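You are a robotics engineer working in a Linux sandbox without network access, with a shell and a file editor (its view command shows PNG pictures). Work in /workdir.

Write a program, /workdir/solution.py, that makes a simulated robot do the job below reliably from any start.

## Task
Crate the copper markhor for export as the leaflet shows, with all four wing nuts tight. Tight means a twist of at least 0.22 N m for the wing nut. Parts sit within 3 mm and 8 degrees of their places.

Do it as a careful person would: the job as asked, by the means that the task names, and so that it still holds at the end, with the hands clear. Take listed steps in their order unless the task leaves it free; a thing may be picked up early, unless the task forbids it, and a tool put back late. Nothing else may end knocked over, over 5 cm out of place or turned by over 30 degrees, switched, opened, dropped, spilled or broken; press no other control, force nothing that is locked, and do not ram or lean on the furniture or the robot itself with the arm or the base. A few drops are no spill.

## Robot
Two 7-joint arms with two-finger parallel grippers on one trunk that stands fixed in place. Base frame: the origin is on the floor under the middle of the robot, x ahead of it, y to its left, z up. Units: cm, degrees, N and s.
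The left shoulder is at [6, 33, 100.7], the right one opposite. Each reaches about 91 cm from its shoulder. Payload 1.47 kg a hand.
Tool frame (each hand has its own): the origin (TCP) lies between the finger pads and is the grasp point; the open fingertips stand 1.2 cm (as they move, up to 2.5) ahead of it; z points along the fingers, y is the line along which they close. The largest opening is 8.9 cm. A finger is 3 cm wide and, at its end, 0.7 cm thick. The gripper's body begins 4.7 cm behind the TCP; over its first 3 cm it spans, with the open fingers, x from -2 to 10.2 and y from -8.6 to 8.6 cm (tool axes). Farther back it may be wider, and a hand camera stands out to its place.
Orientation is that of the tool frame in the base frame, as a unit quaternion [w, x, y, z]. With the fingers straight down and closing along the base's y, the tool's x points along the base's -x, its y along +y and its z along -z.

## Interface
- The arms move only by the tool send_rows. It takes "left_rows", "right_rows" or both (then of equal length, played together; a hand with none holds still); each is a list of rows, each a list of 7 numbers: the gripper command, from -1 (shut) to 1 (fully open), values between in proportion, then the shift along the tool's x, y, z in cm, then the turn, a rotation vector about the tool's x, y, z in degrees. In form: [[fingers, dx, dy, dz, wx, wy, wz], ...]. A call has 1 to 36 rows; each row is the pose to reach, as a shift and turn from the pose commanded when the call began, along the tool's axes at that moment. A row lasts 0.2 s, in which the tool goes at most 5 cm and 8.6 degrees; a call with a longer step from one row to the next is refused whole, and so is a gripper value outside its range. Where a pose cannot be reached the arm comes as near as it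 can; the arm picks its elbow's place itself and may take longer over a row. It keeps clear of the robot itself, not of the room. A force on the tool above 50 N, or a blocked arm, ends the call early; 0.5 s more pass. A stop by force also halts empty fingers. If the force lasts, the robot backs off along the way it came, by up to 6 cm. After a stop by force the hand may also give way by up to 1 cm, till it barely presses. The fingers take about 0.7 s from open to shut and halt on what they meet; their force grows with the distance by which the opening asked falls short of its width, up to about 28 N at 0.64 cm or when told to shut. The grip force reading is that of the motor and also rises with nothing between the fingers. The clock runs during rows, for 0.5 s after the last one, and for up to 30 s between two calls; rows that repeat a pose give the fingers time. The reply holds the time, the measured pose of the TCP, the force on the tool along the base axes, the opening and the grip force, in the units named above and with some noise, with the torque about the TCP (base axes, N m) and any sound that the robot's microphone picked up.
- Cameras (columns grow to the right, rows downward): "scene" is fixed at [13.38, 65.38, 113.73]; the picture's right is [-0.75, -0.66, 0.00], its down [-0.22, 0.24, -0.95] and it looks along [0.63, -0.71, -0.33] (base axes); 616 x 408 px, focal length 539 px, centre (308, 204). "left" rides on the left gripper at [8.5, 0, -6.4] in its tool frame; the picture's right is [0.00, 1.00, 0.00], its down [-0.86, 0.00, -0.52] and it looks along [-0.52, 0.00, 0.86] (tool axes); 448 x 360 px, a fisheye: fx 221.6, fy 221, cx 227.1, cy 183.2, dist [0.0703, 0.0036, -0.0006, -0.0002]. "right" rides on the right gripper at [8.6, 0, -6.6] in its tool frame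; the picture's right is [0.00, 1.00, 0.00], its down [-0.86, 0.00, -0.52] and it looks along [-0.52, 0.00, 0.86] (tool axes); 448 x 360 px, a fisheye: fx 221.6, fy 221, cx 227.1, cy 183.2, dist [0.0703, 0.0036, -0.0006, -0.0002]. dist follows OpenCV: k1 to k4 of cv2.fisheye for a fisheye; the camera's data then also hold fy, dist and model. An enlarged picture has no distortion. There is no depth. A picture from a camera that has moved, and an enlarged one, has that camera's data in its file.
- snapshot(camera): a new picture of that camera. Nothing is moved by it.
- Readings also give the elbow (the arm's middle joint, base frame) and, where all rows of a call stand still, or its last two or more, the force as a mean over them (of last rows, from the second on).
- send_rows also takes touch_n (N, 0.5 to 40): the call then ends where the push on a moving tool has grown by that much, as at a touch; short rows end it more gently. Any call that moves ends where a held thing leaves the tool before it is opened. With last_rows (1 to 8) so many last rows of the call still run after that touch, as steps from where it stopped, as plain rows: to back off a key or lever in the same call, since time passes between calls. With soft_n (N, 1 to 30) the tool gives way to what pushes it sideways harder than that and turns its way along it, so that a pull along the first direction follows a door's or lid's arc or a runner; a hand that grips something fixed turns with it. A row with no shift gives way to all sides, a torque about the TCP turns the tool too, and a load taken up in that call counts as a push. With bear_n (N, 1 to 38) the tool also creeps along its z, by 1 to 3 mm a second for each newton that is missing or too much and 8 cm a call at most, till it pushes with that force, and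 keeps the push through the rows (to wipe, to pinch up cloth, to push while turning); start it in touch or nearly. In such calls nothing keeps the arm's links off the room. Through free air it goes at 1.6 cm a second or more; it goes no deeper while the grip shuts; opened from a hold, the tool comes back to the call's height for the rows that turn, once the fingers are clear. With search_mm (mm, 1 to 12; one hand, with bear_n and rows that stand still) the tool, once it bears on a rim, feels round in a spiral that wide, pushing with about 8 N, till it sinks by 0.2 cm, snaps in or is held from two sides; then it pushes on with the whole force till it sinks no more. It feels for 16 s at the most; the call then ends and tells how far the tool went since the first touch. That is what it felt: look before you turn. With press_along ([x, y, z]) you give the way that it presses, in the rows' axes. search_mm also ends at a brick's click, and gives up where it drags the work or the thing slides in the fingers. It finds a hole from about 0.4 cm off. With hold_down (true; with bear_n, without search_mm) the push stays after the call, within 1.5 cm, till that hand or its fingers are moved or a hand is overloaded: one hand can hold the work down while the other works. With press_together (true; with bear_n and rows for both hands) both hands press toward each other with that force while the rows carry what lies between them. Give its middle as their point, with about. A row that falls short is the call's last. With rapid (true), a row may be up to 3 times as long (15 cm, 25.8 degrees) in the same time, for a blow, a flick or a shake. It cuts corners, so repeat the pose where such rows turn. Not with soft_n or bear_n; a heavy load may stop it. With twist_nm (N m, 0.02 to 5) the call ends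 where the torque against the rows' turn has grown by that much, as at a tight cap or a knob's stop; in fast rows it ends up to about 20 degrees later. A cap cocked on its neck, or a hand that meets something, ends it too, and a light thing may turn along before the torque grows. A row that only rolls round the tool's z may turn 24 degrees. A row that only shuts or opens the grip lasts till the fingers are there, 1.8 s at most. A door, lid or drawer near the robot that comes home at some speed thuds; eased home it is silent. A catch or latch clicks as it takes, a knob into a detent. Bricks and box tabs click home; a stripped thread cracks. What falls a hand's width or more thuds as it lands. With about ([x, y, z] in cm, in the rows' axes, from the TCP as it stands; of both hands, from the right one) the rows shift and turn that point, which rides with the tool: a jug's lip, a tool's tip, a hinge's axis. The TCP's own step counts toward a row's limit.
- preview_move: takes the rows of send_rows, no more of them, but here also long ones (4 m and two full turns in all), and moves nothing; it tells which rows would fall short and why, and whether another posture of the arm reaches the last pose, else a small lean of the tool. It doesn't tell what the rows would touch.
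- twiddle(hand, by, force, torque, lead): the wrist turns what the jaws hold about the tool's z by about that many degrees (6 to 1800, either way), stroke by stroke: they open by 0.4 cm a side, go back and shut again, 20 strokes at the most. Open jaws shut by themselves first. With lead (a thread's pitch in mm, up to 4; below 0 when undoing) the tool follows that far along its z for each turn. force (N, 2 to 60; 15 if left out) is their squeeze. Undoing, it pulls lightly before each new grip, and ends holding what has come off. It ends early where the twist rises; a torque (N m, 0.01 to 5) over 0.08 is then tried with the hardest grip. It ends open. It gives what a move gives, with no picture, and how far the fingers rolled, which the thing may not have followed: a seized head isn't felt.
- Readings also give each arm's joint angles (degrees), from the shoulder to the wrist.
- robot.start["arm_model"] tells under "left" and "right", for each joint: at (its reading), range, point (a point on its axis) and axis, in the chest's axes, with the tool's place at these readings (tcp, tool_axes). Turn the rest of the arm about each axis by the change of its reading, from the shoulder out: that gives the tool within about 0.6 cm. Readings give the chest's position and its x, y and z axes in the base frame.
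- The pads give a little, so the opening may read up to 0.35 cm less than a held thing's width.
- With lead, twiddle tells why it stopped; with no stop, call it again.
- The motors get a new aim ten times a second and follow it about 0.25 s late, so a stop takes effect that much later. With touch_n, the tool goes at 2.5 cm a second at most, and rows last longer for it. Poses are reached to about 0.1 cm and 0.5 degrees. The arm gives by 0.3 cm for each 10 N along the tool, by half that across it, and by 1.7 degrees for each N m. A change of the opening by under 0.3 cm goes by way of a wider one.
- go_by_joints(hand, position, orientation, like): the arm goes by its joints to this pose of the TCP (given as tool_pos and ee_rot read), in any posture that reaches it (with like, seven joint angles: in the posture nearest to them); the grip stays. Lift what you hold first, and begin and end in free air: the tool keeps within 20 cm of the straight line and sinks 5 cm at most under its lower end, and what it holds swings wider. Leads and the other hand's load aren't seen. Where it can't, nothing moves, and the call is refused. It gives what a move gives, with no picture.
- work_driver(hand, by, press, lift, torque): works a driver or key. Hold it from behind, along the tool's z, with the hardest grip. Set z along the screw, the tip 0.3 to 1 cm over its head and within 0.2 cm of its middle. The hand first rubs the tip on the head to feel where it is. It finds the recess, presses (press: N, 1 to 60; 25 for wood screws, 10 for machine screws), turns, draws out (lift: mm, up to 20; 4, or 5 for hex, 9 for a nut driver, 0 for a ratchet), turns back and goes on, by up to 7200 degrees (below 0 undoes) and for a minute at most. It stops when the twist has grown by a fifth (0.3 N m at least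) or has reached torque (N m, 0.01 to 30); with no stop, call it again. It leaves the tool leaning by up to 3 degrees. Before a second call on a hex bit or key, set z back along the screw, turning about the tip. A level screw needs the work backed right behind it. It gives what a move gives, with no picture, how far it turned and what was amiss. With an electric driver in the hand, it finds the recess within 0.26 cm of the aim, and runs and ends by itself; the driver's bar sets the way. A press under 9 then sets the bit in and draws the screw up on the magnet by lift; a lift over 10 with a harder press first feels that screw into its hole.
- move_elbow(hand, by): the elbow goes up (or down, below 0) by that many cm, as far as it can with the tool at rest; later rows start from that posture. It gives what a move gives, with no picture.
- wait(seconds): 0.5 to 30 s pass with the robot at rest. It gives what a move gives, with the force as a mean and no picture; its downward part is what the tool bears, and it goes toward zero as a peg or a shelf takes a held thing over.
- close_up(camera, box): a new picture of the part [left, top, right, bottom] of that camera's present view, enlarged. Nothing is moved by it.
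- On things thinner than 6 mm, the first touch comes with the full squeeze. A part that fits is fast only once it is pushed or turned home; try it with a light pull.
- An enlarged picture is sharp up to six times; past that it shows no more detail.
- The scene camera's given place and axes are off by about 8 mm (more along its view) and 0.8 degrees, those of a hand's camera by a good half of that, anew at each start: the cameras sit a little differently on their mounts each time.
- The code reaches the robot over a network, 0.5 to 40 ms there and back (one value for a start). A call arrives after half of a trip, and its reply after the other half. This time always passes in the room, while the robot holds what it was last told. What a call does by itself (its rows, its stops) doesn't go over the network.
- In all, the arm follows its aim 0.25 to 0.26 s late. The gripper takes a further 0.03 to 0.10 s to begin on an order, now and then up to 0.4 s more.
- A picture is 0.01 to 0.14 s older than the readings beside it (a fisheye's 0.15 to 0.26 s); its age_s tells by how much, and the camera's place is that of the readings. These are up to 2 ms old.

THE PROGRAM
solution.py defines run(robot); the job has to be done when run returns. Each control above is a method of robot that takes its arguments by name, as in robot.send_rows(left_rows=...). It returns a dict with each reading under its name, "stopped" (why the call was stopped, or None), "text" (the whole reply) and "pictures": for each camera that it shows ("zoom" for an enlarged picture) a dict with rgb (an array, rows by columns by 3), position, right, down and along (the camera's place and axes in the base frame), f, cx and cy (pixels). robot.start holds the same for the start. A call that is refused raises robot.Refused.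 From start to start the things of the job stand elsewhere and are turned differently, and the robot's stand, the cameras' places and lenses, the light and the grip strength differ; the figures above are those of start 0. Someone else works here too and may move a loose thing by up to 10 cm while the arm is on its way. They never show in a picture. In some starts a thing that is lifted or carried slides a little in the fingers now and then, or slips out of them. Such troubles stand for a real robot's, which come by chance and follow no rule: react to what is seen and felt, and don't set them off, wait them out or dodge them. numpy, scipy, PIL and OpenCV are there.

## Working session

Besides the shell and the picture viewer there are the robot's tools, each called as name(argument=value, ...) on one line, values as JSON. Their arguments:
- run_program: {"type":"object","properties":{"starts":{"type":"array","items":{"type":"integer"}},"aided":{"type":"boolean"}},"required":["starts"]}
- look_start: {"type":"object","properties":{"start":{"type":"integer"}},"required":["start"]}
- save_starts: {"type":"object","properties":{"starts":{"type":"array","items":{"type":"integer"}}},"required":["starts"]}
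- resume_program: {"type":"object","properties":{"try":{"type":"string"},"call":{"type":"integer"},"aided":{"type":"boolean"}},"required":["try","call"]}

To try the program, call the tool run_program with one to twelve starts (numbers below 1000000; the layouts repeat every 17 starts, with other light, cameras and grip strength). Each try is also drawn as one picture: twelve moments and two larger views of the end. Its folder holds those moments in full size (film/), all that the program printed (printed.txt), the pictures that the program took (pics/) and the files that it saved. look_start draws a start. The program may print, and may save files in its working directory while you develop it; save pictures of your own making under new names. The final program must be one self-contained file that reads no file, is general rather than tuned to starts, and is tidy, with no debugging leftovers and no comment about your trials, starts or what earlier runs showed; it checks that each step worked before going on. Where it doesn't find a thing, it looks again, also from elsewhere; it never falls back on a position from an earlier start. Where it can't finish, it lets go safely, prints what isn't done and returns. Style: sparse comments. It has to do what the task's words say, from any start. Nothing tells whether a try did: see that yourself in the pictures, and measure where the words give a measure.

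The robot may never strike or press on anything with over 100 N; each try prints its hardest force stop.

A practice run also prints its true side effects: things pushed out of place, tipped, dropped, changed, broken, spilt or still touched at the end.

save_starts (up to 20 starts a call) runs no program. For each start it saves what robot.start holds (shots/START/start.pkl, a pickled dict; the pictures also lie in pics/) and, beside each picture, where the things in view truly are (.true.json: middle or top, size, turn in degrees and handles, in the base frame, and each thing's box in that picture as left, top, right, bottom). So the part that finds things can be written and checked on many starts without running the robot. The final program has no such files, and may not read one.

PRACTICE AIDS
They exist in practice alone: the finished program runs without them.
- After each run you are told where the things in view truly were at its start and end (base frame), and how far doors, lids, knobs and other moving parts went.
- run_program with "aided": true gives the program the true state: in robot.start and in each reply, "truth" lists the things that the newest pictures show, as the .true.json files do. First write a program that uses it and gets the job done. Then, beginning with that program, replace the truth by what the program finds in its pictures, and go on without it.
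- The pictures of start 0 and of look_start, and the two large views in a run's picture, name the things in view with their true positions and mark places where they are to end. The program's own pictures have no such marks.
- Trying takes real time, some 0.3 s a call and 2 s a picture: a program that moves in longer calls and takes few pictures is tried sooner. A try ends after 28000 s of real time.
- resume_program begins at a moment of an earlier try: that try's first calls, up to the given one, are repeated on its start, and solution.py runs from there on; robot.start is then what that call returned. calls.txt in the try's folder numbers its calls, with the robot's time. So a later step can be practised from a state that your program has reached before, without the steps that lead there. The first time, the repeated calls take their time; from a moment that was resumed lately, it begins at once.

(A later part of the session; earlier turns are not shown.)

```bash
cd /workdir; grep -n "" runs/034_start14/notes.txt | sed -n 1,330p | cut -c1-170
```

```text
1:7 pallet 0.42 <74.50 -5.50 73.69|0.0 0.0 0.0>
2:21 calibrate right <75.43 -5.02 73.78|0.0 0.0 0.2> [0.93 0.91 0.92 0.97] <-0.41 -0.00 -0.54|0.4 -0.1 -0.3>
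3:30 found foam 0.44 0.89 <60.12 4.81 73.77|0.0 0.0 1.8>
4:30 found markhor 0.67 0.61 <60.17 -8.21 75.75|-5.9 -3.0 -4.9>
5:39 found lid 0.43 0.97 <71.51 -33.50 73.78|0.0 0.0 87.8>
6:39 found wing nut 0.55 0.48 <53.52 -28.99 73.59|0.0 0.0 108.3>
7:39 found wing nut 0.51 0.51 <56.95 -34.87 73.75|0.0 0.0 98.7>
8:39 found wing nut 0.49 0.49 <60.20 -26.26 73.49|0.0 0.0 103.7>
9:39 found wing nut 0.42 0.57 <57.17 -41.36 73.63|0.0 0.0 65.2>
10:54 calibrate left <75.56 -5.02 73.87|0.0 0.0 0.2> [0.92 0.92 0.92 0.94] <-0.05 -0.21 -0.21|-0.4 -0.2 -0.2>
11:63 found post 0.59 0.75 <66.87 20.78 73.76|0.0 0.0 16.1>
12:63 found post 0.52 0.85 <58.71 14.28 73.75|0.0 0.0 71.3>
13:63 found post 0.49 0.74 <57.86 20.13 73.77|0.0 0.0 6.7>
14:63 found post 0.48 0.70 <72.95 9.59 73.77|0.0 0.0 -7.5>
15:63 found long slat 0.79 0.69 <86.24 23.59 73.73|0.0 0.0 89.9>
16:63 found long slat 0.78 0.69 <76.95 25.04 73.74|0.0 0.0 90.2>
17:63 found long slat 0.78 0.77 <83.96 25.07 73.74|0.0 0.0 90.1>
18:63 found long slat 0.72 0.74 <72.36 21.25 73.75|0.0 0.0 76.9>
19:63 found short slat 0.75 0.79 <62.96 31.40 73.81|0.0 0.0 90.2>
20:63 found short slat 0.73 0.67 <66.43 31.44 73.78|0.0 0.0 90.2>
21:63 found short slat 0.72 0.83 <59.40 31.41 73.81|0.0 0.0 89.9>
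22:63 found short slat 0.63 0.69 <55.96 31.39 73.83|0.0 0.0 90.1>
23:63 choose foam right <-2.09 0.00 2.86|178.2 -0.0 25.1> <75.43 -5.02 75.98|0.0 0.0 0.2> 0.69
24:69 check foam 1.00 <-0.03 -0.02 -0.01|0.0 0.0 -0.0>
25:72 gripped foam 5.63 <0.07 0.11 -0.05|-0.1 0.1 -0.0> [-0.80 -0.60 0.00]
26:78    shares [0.99]
27:78 crate right 0.99 <75.42 -5.03 73.71|0.0 0.0 0.2>
28:79    shares [0.73]
29:79 crate left 0.73 <75.17 -4.86 73.80|-0.0 0.3 0.0>
30:81    shares [0.83 0.60]
31:81 sight foam 0.71 <0.04 -0.00 0.20|0.1 0.5 0.4>
32:88 down <-0.03 -0.03 0.68|-0.3 -0.2 0.0> [-0.50 0.50 0.40]
33:92    shares [0.98]
34:92 crate right 0.98 <75.45 -5.04 73.70|0.0 0.0 0.2>
35:93    shares [0.74]
36:93 crate left 0.74 <75.19 -4.86 73.81|-0.0 0.2 0.1>
37:95    shares [0.85 0.54]
38:95 sight foam 0.68 <0.01 0.01 -0.02|-0.3 1.2 0.5>
39:99 down <-0.00 0.05 0.21|0.3 0.1 -0.1> [-0.70 -0.90 1.90]
40:103    shares [0.99]
41:103 crate right 0.99 <75.47 -5.02 73.72|0.0 0.0 0.2>
42:104    shares [0.74]
43:104 crate left 0.74 <75.26 -4.86 73.80|-0.0 0.2 0.1>
44:106    shares [0.93 0.59]
45:106 sight foam 0.74 <-0.09 0.08 0.14|1.5 0.5 -0.6>
46:106   off foam [0.09 0.01 0.25 1.69]
47:106 == 1 built; real 111 s, clock 142
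48:106 choose markhor right <-2.29 4.37 1.21|179.3 -0.0 15.7> <75.47 -5.60 79.32|0.0 0.0 0.2> 0.39
49:112 check markhor 0.84 <-0.10 -0.02 0.10|0.0 0.0 0.1>
50:115 gripped markhor 6.51 <0.07 -0.06 -0.16|0.4 0.0 0.1> [-0.50 -0.10 2.90]
51:120    shares [0.94]
52:120 crate right 0.94 <75.49 -5.02 73.73|0.0 0.0 0.2>
53:121    shares [0.73]
54:121 crate left 0.73 <75.28 -4.86 73.80|-0.0 0.2 0.1>
55:123    shares [0.51 0.60]
56:123 sight markhor 0.55 <-0.06 -0.01 -0.02|-0.3 0.5 -0.5>
57:125 down <-0.04 -0.03 0.11|-0.3 -0.1 -0.2> [0.80 -0.20 0.20]
58:129    shares [0.97]
59:129 crate right 0.97 <75.49 -4.97 73.73|0.0 0.0 0.2>
60:130    shares [0.71]
61:130 crate left 0.71 <75.26 -4.86 73.81|-0.0 0.2 0.1>
62:132    shares [0.57 0.49]
63:132 sight markhor 0.53 <-0.07 -0.11 0.11|-0.2 -0.8 0.1>
64:132   off markhor [0.07 0.16 0.20 0.88]
65:132 == 2 built; real 132 s, clock 166
66:138    shares [0.90]
67:138 crate left 0.90 <75.49 -5.04 73.78|0.0 0.1 0.2>
68:139    shares [0.90]
69:139 crate left 0.90 <75.49 -5.04 73.78|0.0 0.0 0.2>
70:143    shares [0.90]
71:143 crate right 0.90 <75.51 -5.04 73.77|-0.0 0.1 0.2>
72:144    shares [0.90]
73:144 crate right 0.90 <75.51 -5.04 73.77|0.0 0.0 0.2>
74:152 rods 0.59 0.57
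75:165    shares [0.91]
76:165 crate right 0.91 <57.22 -5.05 73.81|-0.0 0.1 0.6>
77:166    shares [0.90]
78:166 crate right 0.90 <57.23 -5.05 73.81|0.0 0.0 0.6>
79:168    shares [0.90]
80:168 crate right 0.90 <57.23 -5.05 73.81|0.0 0.0 0.6>
81:169    shares [0.84]
82:169 crate left 0.84 <57.08 -4.86 73.89|-0.1 0.2 0.4>
83:171    shares [0.70 0.53]
84:171 sight markhor 0.61 <-0.01 0.06 0.13|-0.4 -1.7 0.2>
85:171   off markhor [0.01 0.06 0.28 1.76]
86:171   off markhor [0.01 0.06 0.28 1.76]
87:171 == 2 built; real 174 s, clock 221
88:171 choose post left <0.00 0.00 7.68|180.0 0.0 0.0> <63.48 4.35 76.01|0.0 0.0 0.6> 0.70
89:177 check post 1.00 <-0.17 0.03 0.01|0.0 0.0 -0.1>
90:180 gripped post 2.63 <-0.03 0.05 -0.07|0.0 0.0 -0.1> [-0.90 0.60 0.30]
91:186    shares [0.90]
92:186 crate left 0.90 <57.24 -5.00 73.82|0.0 0.0 0.5>
93:187    shares [0.88]
94:187 crate right 0.88 <57.16 -5.17 73.77|-0.3 -0.1 0.4>
95:189    shares [0.99 0.97]
96:189 sight post 0.98 <0.10 -0.01 0.14|0.3 0.3 0.0>
97:191 down <0.01 -0.04 0.09|-0.1 -0.1 -0.0> [-0.20 -0.30 1.20]
98:195    shares [0.91]
99:195 crate left 0.91 <57.20 -4.96 73.80|0.0 0.0 0.6>
100:196    shares [0.85]
101:196 crate right 0.85 <57.13 -5.16 73.77|-0.3 -0.1 0.5>
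102:198    shares [0.98 0.87]
103:198 sight post 0.92 <-0.02 0.01 0.02|0.2 -0.2 0.2>
104:198   off post [0.02 0.05 0.05 0.29]
105:198 == 3 built; real 202 s, clock 252
106:198 choose post left <-0.64 0.00 7.60|178.5 -0.0 23.5> <63.65 -14.23 76.00|0.0 0.0 0.6> 0.70
107:203 check post 1.00 <-0.08 -0.07 -0.00|0.0 0.0 0.6>
108:206 gripped post 2.61 <-0.02 -0.03 0.05|0.1 -0.0 0.3> [1.20 0.00 -0.60]
109:212    shares [0.81]
110:212 crate left 0.81 <57.21 -5.13 73.83|0.0 0.0 0.7>
111:213    shares [0.81]
112:213 crate right 0.81 <57.14 -5.18 73.78|-0.2 -0.1 0.5>
113:215    shares [0.99 0.95]
114:215 sight post 0.97 <0.04 -0.02 -0.12|-0.1 0.7 0.4>
115:221 down <0.06 0.11 0.09|0.3 -0.1 -0.3> [-0.30 0.70 1.40]
116:225    shares [0.79]
117:225 crate left 0.79 <57.20 -5.13 73.85|0.0 0.0 0.8>
118:226    shares [0.80]
119:226 crate right 0.80 <57.13 -5.17 73.78|-0.2 -0.0 0.5>
120:228    shares [0.93 0.97]
121:228 sight post 0.95 <0.10 0.10 0.09|0.2 -0.5 0.1>
122:228   off post [0.07 0.08 0.08 0.52]
123:228 == 4 built; real 230 s, clock 284
124:228 choose post left <0.00 0.00 7.68|180.0 0.0 0.0> <50.73 4.13 76.05|0.0 0.0 0.8> 0.69
125:233 check post 1.00 <-0.12 0.03 0.00|0.0 0.0 -0.4>
126:236 gripped post 2.62 <-0.01 -0.01 -0.03|0.0 -0.3 0.1> [0.10 -0.20 -1.30]
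127:241    shares [0.78]
128:241 crate left 0.78 <57.14 -4.94 73.85|0.0 0.0 0.7>
129:242    shares [0.79]
130:242 crate right 0.79 <57.19 -5.08 73.72|-0.1 -0.1 0.5>
131:244    shares [1.00 0.92]
132:244 sight post 0.96 <0.04 0.03 0.03|0.4 0.2 -0.1>
133:246 down <0.05 -0.02 -0.04|-0.1 -0.0 -0.0> [-0.60 0.00 0.90]
134:250    shares [0.78]
135:250 crate left 0.78 <57.14 -4.95 73.83|0.0 0.0 0.6>
136:251    shares [0.79]
137:251 crate right 0.79 <57.24 -5.06 73.69|-0.1 -0.2 0.4>
138:253    shares [0.98 0.97]
139:253 sight post 0.97 <-0.01 0.01 0.07|0.1 0.1 -0.3>
140:253   off post [0.03 0.01 0.09 0.19]
141:253 == 5 built; real 254 s, clock 311
142:253 choose post left <0.00 0.00 7.68|180.0 0.0 0.0> <50.88 -14.35 76.03|0.0 0.0 -89.4> 0.69
143:258 check post 1.00 <-0.12 0.03 0.01|0.0 0.0 -0.3>
144:262 gripped post 2.60 <0.04 -0.05 0.01|0.2 -0.1 0.0> [0.10 0.20 0.40]
145:268    shares [0.83]
146:268 crate left 0.83 <57.16 -5.01 73.78|0.0 0.0 0.5>
147:269    shares [0.85]
148:269 crate right 0.85 <57.21 -5.07 73.72|-0.1 -0.1 0.4>
149:271    shares [0.95 0.96]
150:271 sight post 0.96 <-0.04 0.11 -0.27|0.6 0.2 -0.2>
151:275 down <-0.13 -0.06 0.09|-0.1 0.4 -0.0> [0.00 0.20 0.10]
152:279    shares [0.86]
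153:279 crate left 0.86 <57.15 -4.96 73.77|0.0 0.0 0.5>
154:280    shares [0.81]
155:280 crate right 0.81 <57.18 -5.04 73.72|-0.1 -0.1 0.1>
156:282    shares [0.96 0.98]
157:282 sight post 0.97 <-0.02 -0.03 0.15|0.2 -0.2 0.1>
158:282   off post [0.03 0.02 0.17 0.38]
159:282 == 6 built; real 284 s, clock 348
160:282 choose long slat left <5.40 0.00 4.17|180.0 0.0 0.0> <50.80 -5.01 75.97|0.0 0.0 -89.5> 0.67
161:287 check long slat 0.99 <-0.04 -0.04 0.00|0.0 0.0 -0.1>
162:290 gripped long slat 0.62 <0.06 0.01 0.10|0.1 0.1 0.2> [-0.30 -0.90 0.30]
163:296    shares [0.71]
164:296 crate left 0.71 <57.11 -4.92 73.84|0.0 0.0 0.5>
165:297    shares [0.87]
166:297 crate right 0.87 <57.13 -5.11 73.76|-0.4 0.1 0.1>
167:299    shares [0.96 0.91]
168:299 sight long slat 0.93 <0.13 0.07 0.09|0.6 0.2 0.1>
169:302 swept <0.01 -0.03 -1.51|-0.3 0.4 -0.1> [0.80 -0.40 -0.30]
170:304    shares [0.88]
171:304 crate right 0.88 <57.09 -4.93 73.84|0.0 0.0 0.6>
172:306    shares [0.95 0.89]
173:306 sight long slat 0.92 <-0.04 0.04 0.04|-0.1 0.3 0.0>
174:306 ends [-8.62 -0.02 -1.38 8.57 -0.11 -1.57]
175:307 down <0.04 0.11 0.02|0.2 0.3 -0.1> [-0.50 -0.10 0.00]
176:311    shares [0.75]
177:311 crate left 0.75 <57.08 -4.92 73.81|0.0 0.0 0.5>
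178:312    shares [0.86]
179:312 crate right 0.86 <57.12 -5.10 73.77|-0.3 0.0 0.2>
180:314    shares [0.97 0.98]
181:314 sight long slat 0.97 <0.02 0.08 0.00|1.2 -0.3 -0.3>
182:314   off long slat [0.04 0.05 0.09 1.29]
183:314 == 7 built; real 320 s, clock 385
184:314 choose long slat left <5.40 0.00 4.17|180.0 0.0 0.0> <63.43 -4.87 76.01|0.0 0.0 90.5> 0.67
185:320 check long slat 1.00 <-0.08 -0.02 0.00|0.0 0.0 -0.1>
186:324 gripped long slat 0.60 <0.00 0.00 0.07|0.0 -0.2 -0.0> [-0.60 -0.80 0.00]
187:329    shares [0.69]
188:329 crate left 0.69 <57.30 -5.00 73.91|0.0 0.0 0.6>
189:330    shares [0.84]
190:330 crate right 0.84 <57.12 -5.13 73.80|-0.3 0.0 0.1>
191:332    shares [0.94 0.84]
192:332 sight long slat 0.89 <0.03 -0.11 0.15|-0.1 -0.4 0.2>
193:335 swept <-0.06 -0.01 -1.64|0.2 0.0 0.2> [-0.50 0.50 0.30]
194:337    shares [0.83]
195:337 crate right 0.83 <57.28 -5.04 73.90|0.0 0.0 0.7>
196:339    shares [0.95 0.86]
197:339 sight long slat 0.91 <-0.03 -0.11 0.02|0.1 0.4 0.1>
198:339 ends [-8.69 -0.01 -1.56 8.51 0.03 -1.68]
199:340 down <-0.00 -0.03 0.05|0.1 0.2 -0.0> [0.80 0.60 0.10]
200:344    shares [0.70]
201:344 crate left 0.70 <57.31 -5.02 73.89|0.0 0.0 0.6>
202:345    shares [0.80]
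203:345 crate right 0.80 <57.04 -5.31 73.90|-0.4 -0.1 0.1>
204:347    shares [0.97 0.95]
205:347 sight long slat 0.96 <-0.02 -0.08 0.02|-1.4 0.2 0.2>
206:347   off long slat [0.03 0.01 0.06 1.39]
207:347 == 8 built; real 358 s, clock 424
208:347 choose short slat left <2.40 0.00 4.17|180.0 0.0 0.0> <57.41 -14.36 76.09|-0.0 -0.0 -179.4> 0.67
209:353 check short slat 1.00 <-0.10 -0.03 0.00|0.0 0.0 0.1>
210:356 gripped short slat 0.60 <0.05 0.07 -0.01|-0.1 0.1 -0.0> [-0.50 -0.70 -0.30]
211:362    shares [0.72]
212:362 crate left 0.72 <57.19 -5.02 73.72|0.0 0.0 0.4>
213:363    shares [0.79]
214:363 crate right 0.79 <57.06 -5.29 73.87|-0.4 -0.1 0.1>
215:365    shares [0.96 0.78]
216:365 sight short slat 0.87 <-0.09 -0.03 -0.16|0.3 -0.7 0.2>
217:368 swept <-0.02 -0.01 -1.66|-0.2 -0.2 0.1> [-0.70 0.00 0.20]
218:370    shares [0.72]
219:370 crate right 0.72 <57.21 -5.00 73.72|0.0 0.0 0.5>
220:372    shares [0.99 0.84]
221:372 sight short slat 0.91 <-0.03 -0.10 0.01|-0.8 0.8 0.2>
222:372 ends [-5.65 -0.10 -1.60 5.55 -0.09 -1.70]
223:373 down <-0.05 0.10 0.02|0.3 0.3 0.0> [0.50 -0.30 0.90]
224:377    shares [0.71]
225:377 crate left 0.71 <57.20 -5.06 73.74|0.0 0.0 0.4>
226:378    shares [0.84]
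227:378 crate right 0.84 <57.11 -5.19 73.81|-0.3 -0.0 0.3>
228:380    shares [0.96 0.93]
229:380 sight short slat 0.95 <0.02 0.11 0.11|-0.4 -0.6 -0.2>
230:380   off short slat [0.03 0.07 0.16 0.76]
231:380 == 9 built; real 399 s, clock 467
232:380 choose short slat left <2.40 0.00 4.17|180.0 0.0 0.0> <57.13 4.28 75.94|0.0 0.0 0.4> 0.60
233:386 check short slat 1.00 <-0.10 0.01 0.00|0.0 0.0 0.2>
234:389 gripped short slat 0.58 <0.06 0.07 0.07|-0.0 0.2 0.1> [0.40 -0.20 -0.80]
235:395    shares [0.76]
236:395 crate left 0.76 <57.20 -4.96 73.84|0.0 0.0 0.4>
237:396    shares [0.83]
238:396 crate right 0.83 <57.07 -5.20 73.86|-0.3 0.0 0.4>
239:398    shares [0.99 0.82]
240:398 sight short slat 0.90 <0.16 -0.01 0.02|0.3 -0.5 0.1>
241:400 swept <0.03 0.00 -1.66|-0.2 -0.1 0.1> [0.60 -0.80 0.10]
242:402    shares [0.81]
243:402 crate right 0.81 <57.20 -4.96 73.84|0.0 0.0 0.5>
244:404    shares [0.95 0.91]
245:404 sight short slat 0.93 <-0.01 0.04 0.01|0.8 -0.2 0.1>
246:404 ends [-5.58 0.04 -1.67 5.62 0.06 -1.62]
247:405 down <-0.07 0.02 -0.03|0.3 -0.4 0.0> [-0.10 0.90 0.20]
248:409    shares [0.73]
249:409 crate left 0.73 <57.16 -4.94 73.84|0.0 0.0 0.5>
250:410    shares [0.84]
251:410 crate right 0.84 <57.03 -5.22 73.87|-0.2 0.0 0.5>
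252:412    shares [0.94 0.85]
253:412 sight short slat 0.89 <-0.03 0.07 -0.01|0.4 0.1 0.0>
254:412   off short slat [0.02 0.04 0.02 0.38]
255:412 == 10 built; real 434 s, clock 506
256:412 choose long slat left <3.90 0.49 4.11|164.0 0.0 0.0> <50.81 -5.00 79.74|0.0 0.0 -89.5> 0.21
257:418 check long slat 0.97 <-0.17 -0.05 -0.01|0.0 0.0 0.1>
258:422 gripped long slat 0.84 <0.04 -0.06 -0.39|0.3 0.2 0.1> [-7.70 0.40 5.30]
259:424 TROUBLE the long slat was not gripped
260:430    shares [0.75]
261:430 crate right 0.75 <57.17 -5.00 73.85|0.2 -0.0 0.7>
262:431    shares [0.73]
263:431 crate right 0.73 <57.17 -5.02 73.85|0.0 0.0 0.6>
264:441 gone long slat [86.24 23.59 75.58]
265:441 guess long slat 0.91 [83.99 24.99 75.51] 0.16
266:450 examine long slat 0.93 [84.01 24.93 75.84] 1.68
267:450 guess long slat 0.87 [87.79 23.49 74.04] 88.82
268:459 examine long slat 0.67 [87.83 23.56 74.21] 87.94
269:459 guess long slat 0.38 [85.14 23.51 74.15] 95.74
270:468 examine long slat 0.66 [87.82 23.56 74.25] 90.66
271:468 choose long slat left <5.40 0.49 4.11|164.0 0.0 0.0> <50.82 -5.09 79.75|0.0 0.0 -89.4> 0.67
272:473 check long slat 0.89 <0.02 -0.03 -0.00|0.0 -0.0 -0.0>
273:477 gripped long slat 0.66 <-0.02 -0.55 0.00|1.2 0.4 0.1> [-11.20 0.10 3.70]
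274:483    shares [0.72]
275:483 crate left 0.72 <57.07 -5.00 73.85|0.0 0.0 0.6>
276:484    shares [0.80]
277:484 crate right 0.80 <57.10 -5.18 73.77|-0.5 0.0 0.4>
278:486    shares [0.97 0.73]
279:486 sight long slat 0.84 <0.14 0.06 -0.47|0.8 -3.6 0.2>
280:488 swept <-0.02 0.01 -1.62|-0.1 0.2 -0.1> [0.70 0.90 0.00]
281:490    shares [0.86]
282:490 crate right 0.86 <57.06 -5.00 73.85|0.0 0.0 0.6>
283:492    shares [0.96 0.94]
284:492 sight long slat 0.95 <0.06 0.08 0.08|0.7 -0.8 0.1>
285:492 ends [-8.56 0.04 -1.63 8.64 0.00 -1.45]
286:493 down <0.02 0.00 -0.07|0.3 0.3 -0.1> [0.20 0.30 1.00]
287:497    shares [0.75]
288:497 crate left 0.75 <57.03 -5.04 73.83|0.0 0.0 0.7>
289:498    shares [0.82]
290:498 crate right 0.82 <57.05 -5.23 73.85|-0.3 -0.1 0.4>
291:500    shares [0.96 0.98]
292:500 sight long slat 0.97 <0.06 0.06 -0.10|1.1 -0.2 -0.1>
293:500   off long slat [0.02 0.06 0.12 1.15]
294:500 == 11 built; real 620 s, clock 689
295:511 guess long slat 0.38 [65.00 34.52 74.47] 69.35
296:520 examine long slat 0.48 [60.88 27.00 75.48] 0.46
297:520 guess long slat 0.32 [58.10 5.95 80.38] 0.82
298:529 examine long slat 0.50 [62.61 -0.79 79.33] 1.84
299:538 guess long slat 0.80 [87.79 23.48 73.96] 89.42
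300:547 examine long slat 0.67 [87.81 23.56 74.23] 91.05
301:547 guess long slat 0.36 [86.27 23.08 76.88] 1.27
302:556 examine long slat 0.69 [87.81 23.57 74.22] 90.93
303:556 guess long slat 0.33 [96.15 23.00 74.62] 61.66
304:565 examine long slat 0.63 [87.84 23.40 74.13] 88.57
305:565 guess long slat 0.32 [64.63 34.37 76.56] 100.85
306:574 examine long slat 0.34 [65.16 28.22 76.12] 58.01
307:584 guess long slat 0.44 [59.84 -5.34 80.64] 87.84
308:593 examine long slat 0.74 [51.34 -4.66 77.57] 2.00
309:593 choose long slat left <5.40 0.00 4.17|180.0 0.0 0.0> <63.38 -4.96 79.73|0.0 0.0 90.7> 0.04
310:599 check long slat 0.77 <0.00 0.02 -0.00|-0.0 0.0 -0.1>
311:602 gripped long slat 0.62 <0.06 0.08 0.15|-0.3 -0.2 -0.2> [-2.30 -1.20 -0.10]
312:609    shares [0.37]
313:609 crate left 0.53 <57.71 -5.07 73.83|0.0 0.0 1.3>
314:610    shares [0.74]
315:610 crate right 0.74 <57.41 -5.28 73.85|-0.5 -0.0 0.7>
316:612    shares [0.40 0.87]
317:612 sight long slat 0.65 <-0.40 0.71 0.69|1.2 1.1 -0.8>
318:615 swept <-0.03 0.04 -0.12|0.2 -3.1 -0.0> [-0.10 0.50 0.50]
319:617    shares [0.76]
320:617 crate right 0.76 <57.70 -4.86 73.83|0.0 0.0 1.3>
321:619    shares [0.36 0.92]
322:619 sight long slat 0.76 <-0.21 0.83 0.20|0.5 0.4 -1.7>
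323:619 ends [-8.85 0.33 -0.36 8.33 0.04 0.46]
324:623    shares [0.53]
325:623 crate left 0.53 <57.73 -4.85 73.85|0.0 0.0 1.3>
326:624    shares [0.72]
327:624 crate right 0.72 <57.52 -4.81 73.72|0.0 -0.3 0.7>
328:626    shares [0.53 0.74]
329:626 sight long slat 0.79 <-0.17 0.84 -0.02|-0.1 0.6 -2.1>
330:628 swept <-0.02 -0.13 -0.13|-0.2 -3.2 0.0> [-0.10 -0.20 1.20]
```

View /workdir/runs/034_start14/film.png

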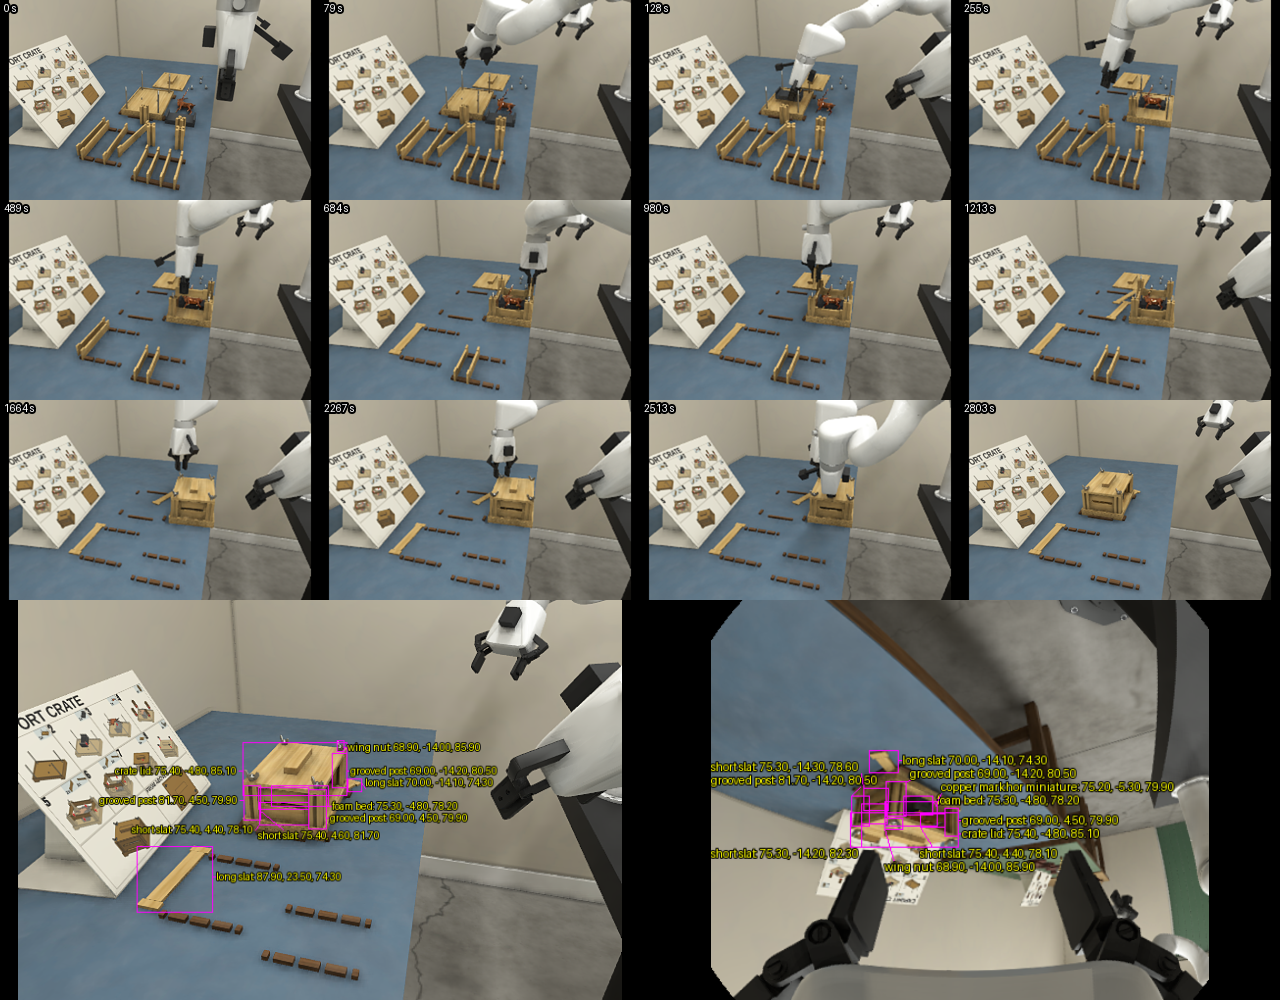

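```bash
cd /workdir; grep -v "shares\|crate \(left\|right\)\|step \|stroke" runs/034_start14/notes.txt | awk '$1>=593' | head -120 | cut -c1-170
```

```text
593 examine long slat 0.74 [51.34 -4.66 77.57] 2.00
593 choose long slat left <5.40 0.00 4.17|180.0 0.0 0.0> <63.38 -4.96 79.73|0.0 0.0 90.7> 0.04
599 check long slat 0.77 <0.00 0.02 -0.00|-0.0 0.0 -0.1>
602 gripped long slat 0.62 <0.06 0.08 0.15|-0.3 -0.2 -0.2> [-2.30 -1.20 -0.10]
612 sight long slat 0.65 <-0.40 0.71 0.69|1.2 1.1 -0.8>
615 swept <-0.03 0.04 -0.12|0.2 -3.1 -0.0> [-0.10 0.50 0.50]
619 sight long slat 0.76 <-0.21 0.83 0.20|0.5 0.4 -1.7>
619 ends [-8.85 0.33 -0.36 8.33 0.04 0.46]
626 sight long slat 0.79 <-0.17 0.84 -0.02|-0.1 0.6 -2.1>
628 swept <-0.02 -0.13 -0.13|-0.2 -3.2 0.0> [-0.10 -0.20 1.20]
632 sight long slat 0.67 <0.51 0.39 -0.23|0.4 0.2 -2.2>
632 ends [-8.10 -0.54 -0.78 9.08 -0.57 0.12]
639 sight long slat 0.79 <-0.19 0.78 0.15|0.4 -1.0 -1.6>
642 swept <-0.06 0.10 -0.08|-0.1 -3.1 0.2> [0.70 -0.80 1.90]
646 sight long slat 0.78 <-0.01 0.94 0.09|0.2 0.1 -2.5>
646 ends [-8.69 0.35 -0.46 8.48 0.14 0.46]
653 sight long slat 0.73 <-0.00 0.82 -0.03|0.2 0.0 -1.9>
656 swept <0.04 -0.13 -0.10|-0.3 -3.5 0.1> [0.40 0.90 1.00]
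660 sight long slat 0.90 <0.95 -0.02 3.15|0.6 -1.1 0.1>
660 ends [-7.77 -1.22 2.41 9.36 -0.58 3.79]
661 TROUBLE the left arm did not get where it was sent
680 guess long slat 0.48 [63.68 -4.11 81.82] 77.86
689 examine long slat 0.69 [63.26 -4.72 80.63] 0.71
689 guess long slat 0.46 [65.32 -6.27 79.57] 11.44
698 examine long slat 0.53 [65.33 -7.39 79.62] 19.60
698 guess long slat 0.41 [64.33 -4.20 85.80] 8.73
707 examine long slat 0.57 [64.76 -3.07 79.52] 90.27
707 guess long slat 0.36 [53.11 -5.87 80.24] 91.02
716 examine long slat 0.70 [63.17 -3.62 80.49] 2.46
716   off long slat [0.63 0.03 1.10 2.46]
716 choose long slat left <4.90 0.00 4.17|180.0 0.0 0.0> <63.19 -4.25 79.72|0.0 0.0 94.2> 0.66
722 check long slat 0.77 <-0.09 -0.01 -0.00|-0.0 0.0 -0.6>
726 gripped long slat 0.00 <0.05 0.02 -0.02|-0.2 0.1 -0.6> [-0.20 -0.90 0.10]
728 TROUBLE the long slat was not gripped
744 guess long slat 0.74 [69.84 -0.61 74.44] 90.33
753 examine long slat 0.85 [69.85 -0.67 74.63] 91.67
753 choose long slat right <-0.40 -2.24 1.85|-90.0 -0.0 -0.0> <58.87 -25.69 86.81|-45.0 0.0 0.0> 0.61
758 check long slat 0.95 <-0.05 0.04 0.02|-0.0 0.1 0.0>
761 gripped long slat 2.72 <-0.03 -0.02 0.11|0.3 -0.3 0.0> [-0.60 0.00 0.50]
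770 check long slat 0.99 <0.20 -0.21 -0.08|-0.0 -0.6 0.6>
773 gripped long slat 0.60 <-0.03 -0.05 0.15|-0.1 0.2 0.2> [0.30 0.10 -0.30]
784 sight long slat 0.89 <-0.27 -0.17 -0.14|0.4 0.5 0.2>
786 swept <0.09 0.03 -1.41|0.3 0.4 0.1> [0.80 0.50 0.10]
790 sight long slat 0.95 <-0.12 -0.18 0.01|-0.5 0.0 0.1>
790 ends [-8.64 -0.03 -1.34 8.56 -0.06 -1.47]
791 down <-0.04 -0.02 0.06|-0.3 0.2 -0.2> [-0.40 -0.10 1.30]
798 sight long slat 0.98 <-0.05 -0.04 0.02|-1.4 0.7 -0.2>
798   off long slat [0.00 0.05 0.14 1.59]
798 == 12 built; real 1366 s, clock 1345
798 choose short slat left <2.40 0.00 4.17|180.0 0.0 0.0> <57.65 -14.05 79.71|-0.0 -0.0 -175.7> 0.67
804 check short slat 0.99 <-0.11 -0.02 0.00|0.0 0.0 -0.0>
807 gripped short slat 0.60 <-0.01 0.01 0.00|-0.1 -0.2 -0.2> [-1.10 0.00 -0.50]
816 sight short slat 0.93 <-0.10 0.02 -0.16|0.2 -3.3 0.0>
818 swept <0.05 0.07 -0.33|0.3 -4.7 0.4> [0.40 1.10 1.10]
822 sight short slat 0.93 <-0.01 -0.01 -0.02|0.2 -0.7 0.2>
822 ends [-5.53 0.04 -0.87 5.63 0.12 0.18]
829 sight short slat 0.89 <0.24 -0.06 -0.16|0.2 -0.6 0.2>
831 swept <-0.03 -0.04 -1.60|-0.2 -0.2 -0.0> [-0.70 0.50 -0.90]
835 sight short slat 0.85 <0.06 0.01 0.00|0.7 -0.3 0.1>
835 ends [-5.57 0.05 -1.65 5.63 0.03 -1.55]
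837 down <0.03 0.06 0.10|0.1 -0.2 0.0> [0.50 0.10 0.90]
844 sight short slat 0.96 <-0.01 0.01 0.00|-1.5 -0.1 0.1>
844   off short slat [0.02 0.02 0.04 1.48]
844 == 13 built; real 1424 s, clock 1396
844 choose short slat left <2.40 0.00 4.17|180.0 0.0 0.0> <56.26 4.61 79.62|0.0 0.0 3.8> 0.67
850 check short slat 1.00 <-0.09 -0.01 0.00|0.0 0.0 -0.1>
853 gripped short slat 0.58 <0.02 0.01 0.02|-0.1 -0.1 0.2> [-0.60 -0.30 -0.10]
861 sight short slat 0.88 <0.11 0.03 0.11|1.1 -0.7 0.1>
863 swept <0.02 -0.02 -1.63|0.3 -0.4 0.3> [0.60 -0.30 0.10]
867 sight short slat 0.90 <-0.09 0.01 0.07|0.3 -0.3 0.0>
867 ends [-5.67 -0.08 -1.62 5.53 -0.02 -1.49]
869 down <0.06 -0.06 0.17|-0.4 -0.1 -0.0> [0.30 1.10 0.40]
876 sight short slat 0.94 <0.04 -0.11 -0.08|0.2 -0.2 0.3>
876   off short slat [0.05 0.07 0.10 0.50]
876 == 14 built; real 1460 s, clock 1433
876 choose lid right <3.00 0.00 3.57|180.0 0.0 0.0> <56.79 -4.66 83.40|0.0 0.0 94.1> 0.67
890 check lid 0.82 <-0.06 0.01 -0.03|0.0 0.0 -0.0>
893 gripped lid 2.80 <0.03 -0.07 -0.00|0.0 -0.0 0.1> [1.50 0.50 -0.90]
900 sight lid 0.50 <0.05 0.20 0.33|0.1 0.1 0.2>
903 down <0.06 -0.13 0.24|-0.1 0.1 -0.1> [-0.10 0.80 -0.80]
907 sight lid 0.59 <-0.06 0.11 0.01|-0.2 0.0 0.2>
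907   off lid [0.00 0.09 0.31 0.26]
913 sight lid 0.60 <-0.01 -0.10 0.24|-0.2 0.2 -0.0>
913   off lid [0.01 0.10 0.32 0.33]
913 == 15 built; real 1511 s, clock 1484
913 choose wing nut right <0.00 0.00 2.85|180.0 0.0 0.0> <51.19 -14.64 84.71|0.0 0.0 4.2> 0.15
926 check wing nut 1.00 <-0.27 -0.10 0.00|0.0 0.0 -1.0>
929 gripped wing nut 1.41 <0.01 -0.05 -0.18|0.0 0.0 -0.3> [1.60 -0.20 3.80]
938 rod 0.98 0.73 [-0.03 -0.05 0.00] [-0.11 0.12 0.00]
938 sight wing nut 0.93 <0.07 -0.02 0.26|-0.0 -0.4 -0.7>
944 down <-0.02 -0.03 -0.14|-0.3 -0.3 0.2> [0.30 0.30 0.50]
948 sight wing nut 0.98 <0.10 -0.00 0.06|0.0 0.1 -0.8>
948   off wing nut [0.06 0.04 0.08 0.33]
954 sight wing nut 0.94 <0.05 0.06 -0.09|-0.1 -0.1 0.1>
954   off wing nut [0.08 0.00 0.19 51.91]
954 == 16 built; real 1549 s, clock 1530
954 choose wing nut right <0.00 0.00 2.85|180.0 0.0 0.0> <62.64 4.93 84.56|0.0 0.0 4.1> 0.26
967 check wing nut 0.99 <-0.39 -0.14 0.00|0.0 0.0 0.6>
970 gripped wing nut 1.36 <0.02 -0.03 -0.09|-0.0 -0.3 0.1> [-0.90 -0.80 -0.30]
978 rod 0.97 0.94 [0.15 0.10 0.00] [-0.16 0.31 0.00]
978 sight wing nut 0.94 <0.17 -0.03 0.32|0.3 -3.4 -10.0>
983 down <0.05 -0.04 -0.04|-0.0 0.0 0.0> [0.60 -0.30 1.10]
987 sight wing nut 0.96 <-0.32 0.08 -0.24|-0.1 -0.2 -5.6>
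987   off wing nut [0.37 0.16 0.29 4.53]
993 sight wing nut 0.88 <0.07 -0.13 -0.08|0.6 0.5 -1.5>
993   off wing nut [0.04 0.17 0.22 41.81]
993 == 17 built; real 1593 s, clock 1579
993 choose wing nut right <0.00 0.00 2.85|180.0 0.0 0.0> <49.93 4.04 84.56|0.0 0.0 4.1> 0.42
1006 check wing nut 1.00 <-0.15 -0.30 0.00|0.0 0.0 -4.2>
1009 gripped wing nut 1.38 <0.08 0.03 -0.05|-0.2 -0.0 0.3> [-0.20 -0.20 -0.20]
1017 rod 0.97 0.92 [0.07 0.14 0.00] [-0.23 0.28 0.00]
1017 sight wing nut 0.99 <-0.06 0.00 0.07|-0.0 -0.3 -0.8>
1020 down <0.05 -0.05 -0.06|0.4 0.3 -0.1> [0.30 -0.60 0.60]
1024 sight wing nut 0.90 <0.31 -0.01 0.05|-0.0 0.3 0.4>
1024   off wing nut [0.33 0.17 0.03 1.40]
1030 sight wing nut 0.89 <0.33 -0.13 -0.01|0.4 0.7 1.1>
1030   off wing nut [0.21 0.32 0.30 32.85]
1030 == 18 built; real 1634 s, clock 1624
1030 choose wing nut right <0.00 0.00 2.85|180.0 0.0 0.0> <63.91 -13.68 84.57|0.0 0.0 4.0> 0.30
1043 check wing nut 1.00 <-0.13 0.15 0.00|0.0 0.0 -0.2>
```

```bash
cd /workdir; grep -v "shares\|crate \(left\|right\)\|step \|stroke\|sight\|down \|  off\|swept\|ends \|check \|rod " runs/034_start13/notes.txt | sed -n 20,140p | cut -c1-170; ls runs/034_start14 | head -50; cat off.py
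```

```text
63 found short slat 0.76 0.67 <62.92 31.36 73.82|0.0 0.0 90.4>
63 found short slat 0.74 0.68 <66.37 31.42 73.87|0.0 0.0 90.4>
63 found short slat 0.68 0.70 <55.93 31.32 73.83|0.0 0.0 90.4>
63 choose foam right <0.13 0.00 2.76|179.3 -0.0 15.7> <75.42 -4.97 76.00|0.0 0.0 0.2> 0.69
72 gripped foam 5.58 <0.11 0.02 -0.11|0.2 -0.0 0.0> [0.20 -0.10 -0.60]
93 == 1 built; real 102 s, clock 128
93 choose markhor right <-2.29 4.37 1.21|179.3 -0.0 15.7> <75.47 -5.57 79.36|0.0 0.0 0.2> 0.41
103 gripped markhor 6.46 <-0.03 -0.35 -0.15|0.1 0.1 -0.2> [-1.50 1.10 5.10]
121 == 2 built; real 125 s, clock 154
143 rods 0.58 0.55
162 == 2 built; real 170 s, clock 213
162 choose post left <0.00 0.00 7.68|180.0 0.0 0.0> <63.33 4.47 76.06|0.0 0.0 1.1> 0.70
172 gripped post 2.63 <-0.02 0.08 0.00|0.1 -0.2 0.1> [0.60 0.40 0.40]
190 == 3 built; real 200 s, clock 246
190 choose post left <-0.64 0.00 7.60|178.5 -0.0 23.5> <63.69 -14.20 76.00|0.0 0.0 1.4> 0.69
199 gripped post 2.62 <0.09 -0.07 -0.00|0.1 -0.4 0.1> [-0.20 -0.30 -0.60]
217 == 4 built; real 228 s, clock 276
217 choose post left <0.00 0.00 7.68|180.0 0.0 0.0> <50.33 4.09 76.12|0.0 0.0 2.0> 0.70
227 gripped post 2.58 <-0.04 0.03 -0.03|0.1 -0.1 -0.2> [-0.50 0.60 0.80]
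242 felt [0.15 0.09 -6.41] [-1.00 -0.30 0.60]
250 == 5 built; real 264 s, clock 318
250 choose post left <0.00 0.00 7.68|180.0 0.0 0.0> <50.94 -14.33 76.07|0.0 0.0 -88.0> 0.70
258 gripped post 2.58 <-0.01 0.12 0.16|0.0 0.0 -0.1> [0.10 0.50 0.40]
276 == 6 built; real 292 s, clock 348
276 choose long slat left <5.40 0.00 4.17|180.0 0.0 0.0> <50.65 -5.15 76.05|0.0 0.0 -87.6> 0.67
286 gripped long slat 0.60 <0.07 0.01 -0.11|0.4 -0.2 0.2> [-3.20 -0.50 1.20]
310 == 7 built; real 336 s, clock 393
310 choose long slat left <4.90 0.49 4.11|164.0 0.0 0.0> <63.13 -4.61 76.11|0.0 0.0 92.5> 0.67
320 gripped long slat 0.66 <0.05 -0.48 0.05|1.4 -0.1 0.2> [-12.80 0.40 2.00]
323   ~ row 9 (left hand): the held thing left the tool []
323 TROUBLE the long slat slipped out of the left hand
340 guess long slat 0.75 [83.26 23.01 74.51] 89.24
349 examine long slat 0.88 [83.30 23.02 74.73] 91.48
349 choose long slat left <5.40 0.00 4.17|180.0 0.0 0.0> <63.26 -4.63 76.09|0.0 0.0 92.2> 0.67
359 gripped long slat 0.58 <-0.20 -0.07 -0.01|-0.2 0.2 -0.1> [-0.20 -0.40 0.10]
386 == 8 built; real 449 s, clock 518
386 choose short slat left <2.40 0.00 4.17|180.0 0.0 0.0> <57.32 -14.33 76.08|-0.0 -0.0 -177.8> 0.67
396 gripped short slat 0.58 <-0.11 0.17 -0.07|-0.2 -0.0 0.1> [0.10 -0.10 -0.60]
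420 == 9 built; real 490 s, clock 560
420 choose short slat left <2.40 0.00 4.17|180.0 0.0 0.0> <56.46 4.31 76.04|0.0 0.0 2.2> 0.59
430 gripped short slat 0.60 <0.07 0.07 0.08|-0.2 0.1 -0.1> [-0.70 0.50 1.10]
453 == 10 built; real 533 s, clock 600
453 choose long slat left <5.40 -0.94 3.91|-148.0 -0.0 -0.0> <50.61 -5.17 79.72|0.0 0.0 -88.0> 0.68
463 gripped long slat 0.61 <0.02 0.19 -0.13|0.3 -0.3 0.1> [0.30 0.20 0.20]
501 == 11 built; real 589 s, clock 649
507 pulled [-5.00 0.00 0.00] <85.78 23.02 76.84|173.9 -0.0 46.6> [-6.03 -0.09 0.03] [1.30 0.60 -0.30]
519 guess long slat 0.68 [77.84 23.14 74.62] 93.24
528 examine long slat 0.85 [77.85 23.16 74.81] 91.66
528 choose long slat left <-3.40 1.97 1.42|80.0 0.0 0.0> <58.82 16.01 86.92|45.0 0.0 0.0> 0.44
537 gripped long slat 2.68 <-0.01 0.09 0.04|0.2 -0.1 0.0> [0.50 0.40 1.00]
549 gripped long slat 0.64 <-0.05 -0.06 -0.02|-0.2 0.1 0.0> [0.90 0.00 -0.20]
576 == 12 built; real 715 s, clock 783
576 choose short slat left <2.40 0.00 4.17|180.0 0.0 0.0> <57.34 -14.36 79.73|-0.0 -0.0 -177.8> 0.67
590 gripped short slat 0.58 <-0.12 0.04 0.00|-0.2 0.4 0.0> [-2.80 0.50 1.10]
615 == 13 built; real 763 s, clock 831
615 choose short slat left <2.40 0.00 4.17|180.0 0.0 0.0> <56.55 4.25 79.74|0.0 0.0 2.0> 0.67
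626 gripped short slat 0.60 <0.04 0.05 -0.01|-0.3 0.3 0.1> [-2.60 0.00 0.60]
662 == 14 built; real 826 s, clock 878
662 choose lid right <3.00 0.00 3.57|180.0 0.0 0.0> <56.81 -4.93 83.49|0.0 0.0 93.0> 0.67
679 gripped lid 2.80 <0.00 0.12 -0.08|-0.1 -0.5 0.1> [0.40 -0.60 1.50]
703 == 15 built; real 886 s, clock 938
703 choose wing nut right <0.00 0.00 2.85|180.0 0.0 0.0> <50.84 -14.60 84.71|0.0 0.0 2.8> 0.40
720 gripped wing nut 1.38 <-0.03 -0.16 -0.04|0.1 0.1 0.1> [-0.40 -0.30 -0.70]
744 == 16 built; real 932 s, clock 983
744 choose wing nut right <0.00 0.00 2.85|180.0 0.0 0.0> <62.48 4.72 84.61|0.0 0.0 2.7> 0.37
760 gripped wing nut 1.39 <-0.08 0.12 -0.08|0.1 -0.2 0.2> [0.10 -0.10 -0.20]
774   ~ row 3 (right hand): it sank and bears again, or is held from two sides []
774 felt [-0.14 0.46 -0.28] [1.40 1.80 1.20]
792   ~ row 3 (right hand): it sank and bears again, or is held from two sides []
792 felt [0.24 -0.18 -0.63] [1.00 0.50 -0.40]
803 == 17 built; real 1032 s, clock 1056
803 choose wing nut right <0.00 0.00 2.85|180.0 0.0 0.0> <49.63 3.97 84.60|0.0 0.0 2.9> 0.38
822 gripped wing nut 0.00 <0.21 -0.05 -0.17|0.1 -0.1 0.1> [0.30 -0.40 -0.30]
824 TROUBLE the wing nut was not gripped
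839 guess wing nut 0.75 [58.24 -30.88 74.60] 0.98
848 examine wing nut 0.97 [58.27 -30.84 74.88] 0.66
848 choose wing nut right <0.00 0.00 2.85|180.0 0.0 0.0> <49.63 3.99 84.61|0.0 0.0 2.9> 0.62
863 gripped wing nut 1.41 <-0.00 0.21 -0.01|0.1 -0.1 0.4> [0.30 -0.70 -0.30]
883 == 18 built; real 1135 s, clock 1158
883 choose wing nut right <0.00 0.00 2.85|180.0 0.0 0.0> <63.26 -14.03 84.59|0.0 0.0 2.9> 0.24
899 gripped wing nut 1.42 <-0.00 -0.01 -0.16|0.0 -0.0 0.1> [-1.00 0.40 0.30]
914   ~ row 3 (right hand): it sank and bears again, or is held from two sides []
914 felt [0.09 -0.20 -0.62] [0.20 -0.90 0.60]
925 == 19 built; real 1190 s, clock 1209
936 nut [0.95] <0.00 -0.04 0.45|0.0 0.0 128.5>
939 lid felt 0.20
1002   ~ row 4 (right hand): the torque grew by the amount asked []
1008 holding [0.06 -0.09 -1.27] [-3.30 2.40 8.40]
1046 == 19 built; real 1483 s, clock 1375
1059 nut [0.95] <0.02 -0.07 0.28|0.0 0.0 141.9>
1062 lid felt 0.05
1123   ~ row 9 (left hand): the torque grew by the amount asked []
1129 holding [-0.05 0.00 -1.18] [-3.10 -1.30 7.20]
1169 == 19 built; real 1757 s, clock 1539
1182 nut [0.97] <-0.07 0.05 0.36|0.0 0.0 148.2>
1185 lid felt 0.01
1244   ~ row 9 (left hand): the torque grew by the amount asked []
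1250 holding [0.03 0.01 -1.18] [-2.60 -0.30 7.90]
1264   ~ row 4 (left hand): the torque grew by the amount asked []
1287 == 19 built; real 2044 s, clock 1698
1299 nut [0.82] <0.02 -0.04 0.89|0.0 0.0 125.9>
1302 lid felt 0.41
1361   ~ row 4 (right hand): the torque grew by the amount asked []
1367 holding [0.06 0.06 -0.86] [-3.30 2.10 8.10]
1377   ~ row 3 (right hand): the torque grew by the amount asked []
1399 == 19 built; real 2339 s, clock 1855
1412 nut [0.99] <-0.07 -0.03 -0.06|0.0 0.0 161.2>
1415 lid felt 0.16
1423 holding [0.12 -0.02 -1.31] [-1.60 0.80 7.10]
1439 == 19 built; real 2480 s, clock 1910
1452 nut [0.99] <0.02 -0.03 -0.30|0.0 0.0 31.9>
1455 lid felt 0.02
1463 holding [-0.05 0.08 -1.19] [-3.50 -0.50 8.70]
1487 == 19 built; real 2660 s, clock 1966
1500 nut [0.96] <-0.04 0.06 -0.24|0.0 0.0 163.9>
1503 lid felt 0.01
1511 holding [0.03 -0.08 -1.17] [-3.40 -0.50 7.80]
1528 == 19 built; real 2837 s, clock 2014
1541 nut [0.96] <-0.02 -0.03 -0.05|0.0 0.0 -1.4>
1544 lid felt 0.16
1552 holding [-0.03 -0.10 -1.30] [-4.90 1.80 8.70]
calls.txt
film
film.png
notes.txt
pics
printed.txt
show
solution.py
start.pkl
state_1030.pkl
state_106.pkl
state_1068.pkl
state_1191.pkl
state_1296.pkl
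state_132.pkl
state_1413.pkl
state_1526.pkl
state_1569.pkl
state_1617.pkl
state_1655.pkl
state_1702.pkl
state_171.pkl
state_198.pkl
state_228.pkl
state_253.pkl
state_282.pkl
state_314.pkl
state_347.pkl
state_380.pkl
state_412.pkl
state_500.pkl
state_798.pkl
state_844.pkl
state_876.pkl
state_913.pkl
state_954.pkl
state_993.pkl
texts.txt
trace.txt
views
# offline harness: a Job without a robot, from a saved state
import sys,pickle,glob,time
src=''.join(open(f).read() for f in sorted(glob.glob('/workdir/src/[a-h]_*.py'))); exec(src)
exec(open('/workdir/dv.py').read().split("except FileNotFoundError: pass\n")[1])
def job_at(run,n):
    class R: start=pickle.load(open(f'/workdir/runs/{run}/start.pkl','rb')); Refused=KeyError
    job=Job(R); S=pickle.load(open(f'/workdir/runs/{run}/state_{n}.pkl','rb'))
    def th(k,T,s,p):
        t=Thing(k,T,s); t.place=None if p is None else min((q for kk,q in LEAFLET if kk==k),key=lambda q:apart(q,p)); return t
    job.table,job.crate,job.home,job.bias,job.spots=[S[k] for k in('table','crate','home','bias','spots')]
    job.loose,job.built=[[th(*t) for t in S[k]] for k in('loose','built')]
    for k,(e,g,o) in S['cams'].items(): a=job.rig.arms[k]; a.camera.error,a.camera.gain,a.offset=e,g,o
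    job.rig.reading=S['reading']; return job
def views(run,*ns): return [lv(f'/workdir/runs/{run}/views/{n:04d}.pkl') for n in ns]
```

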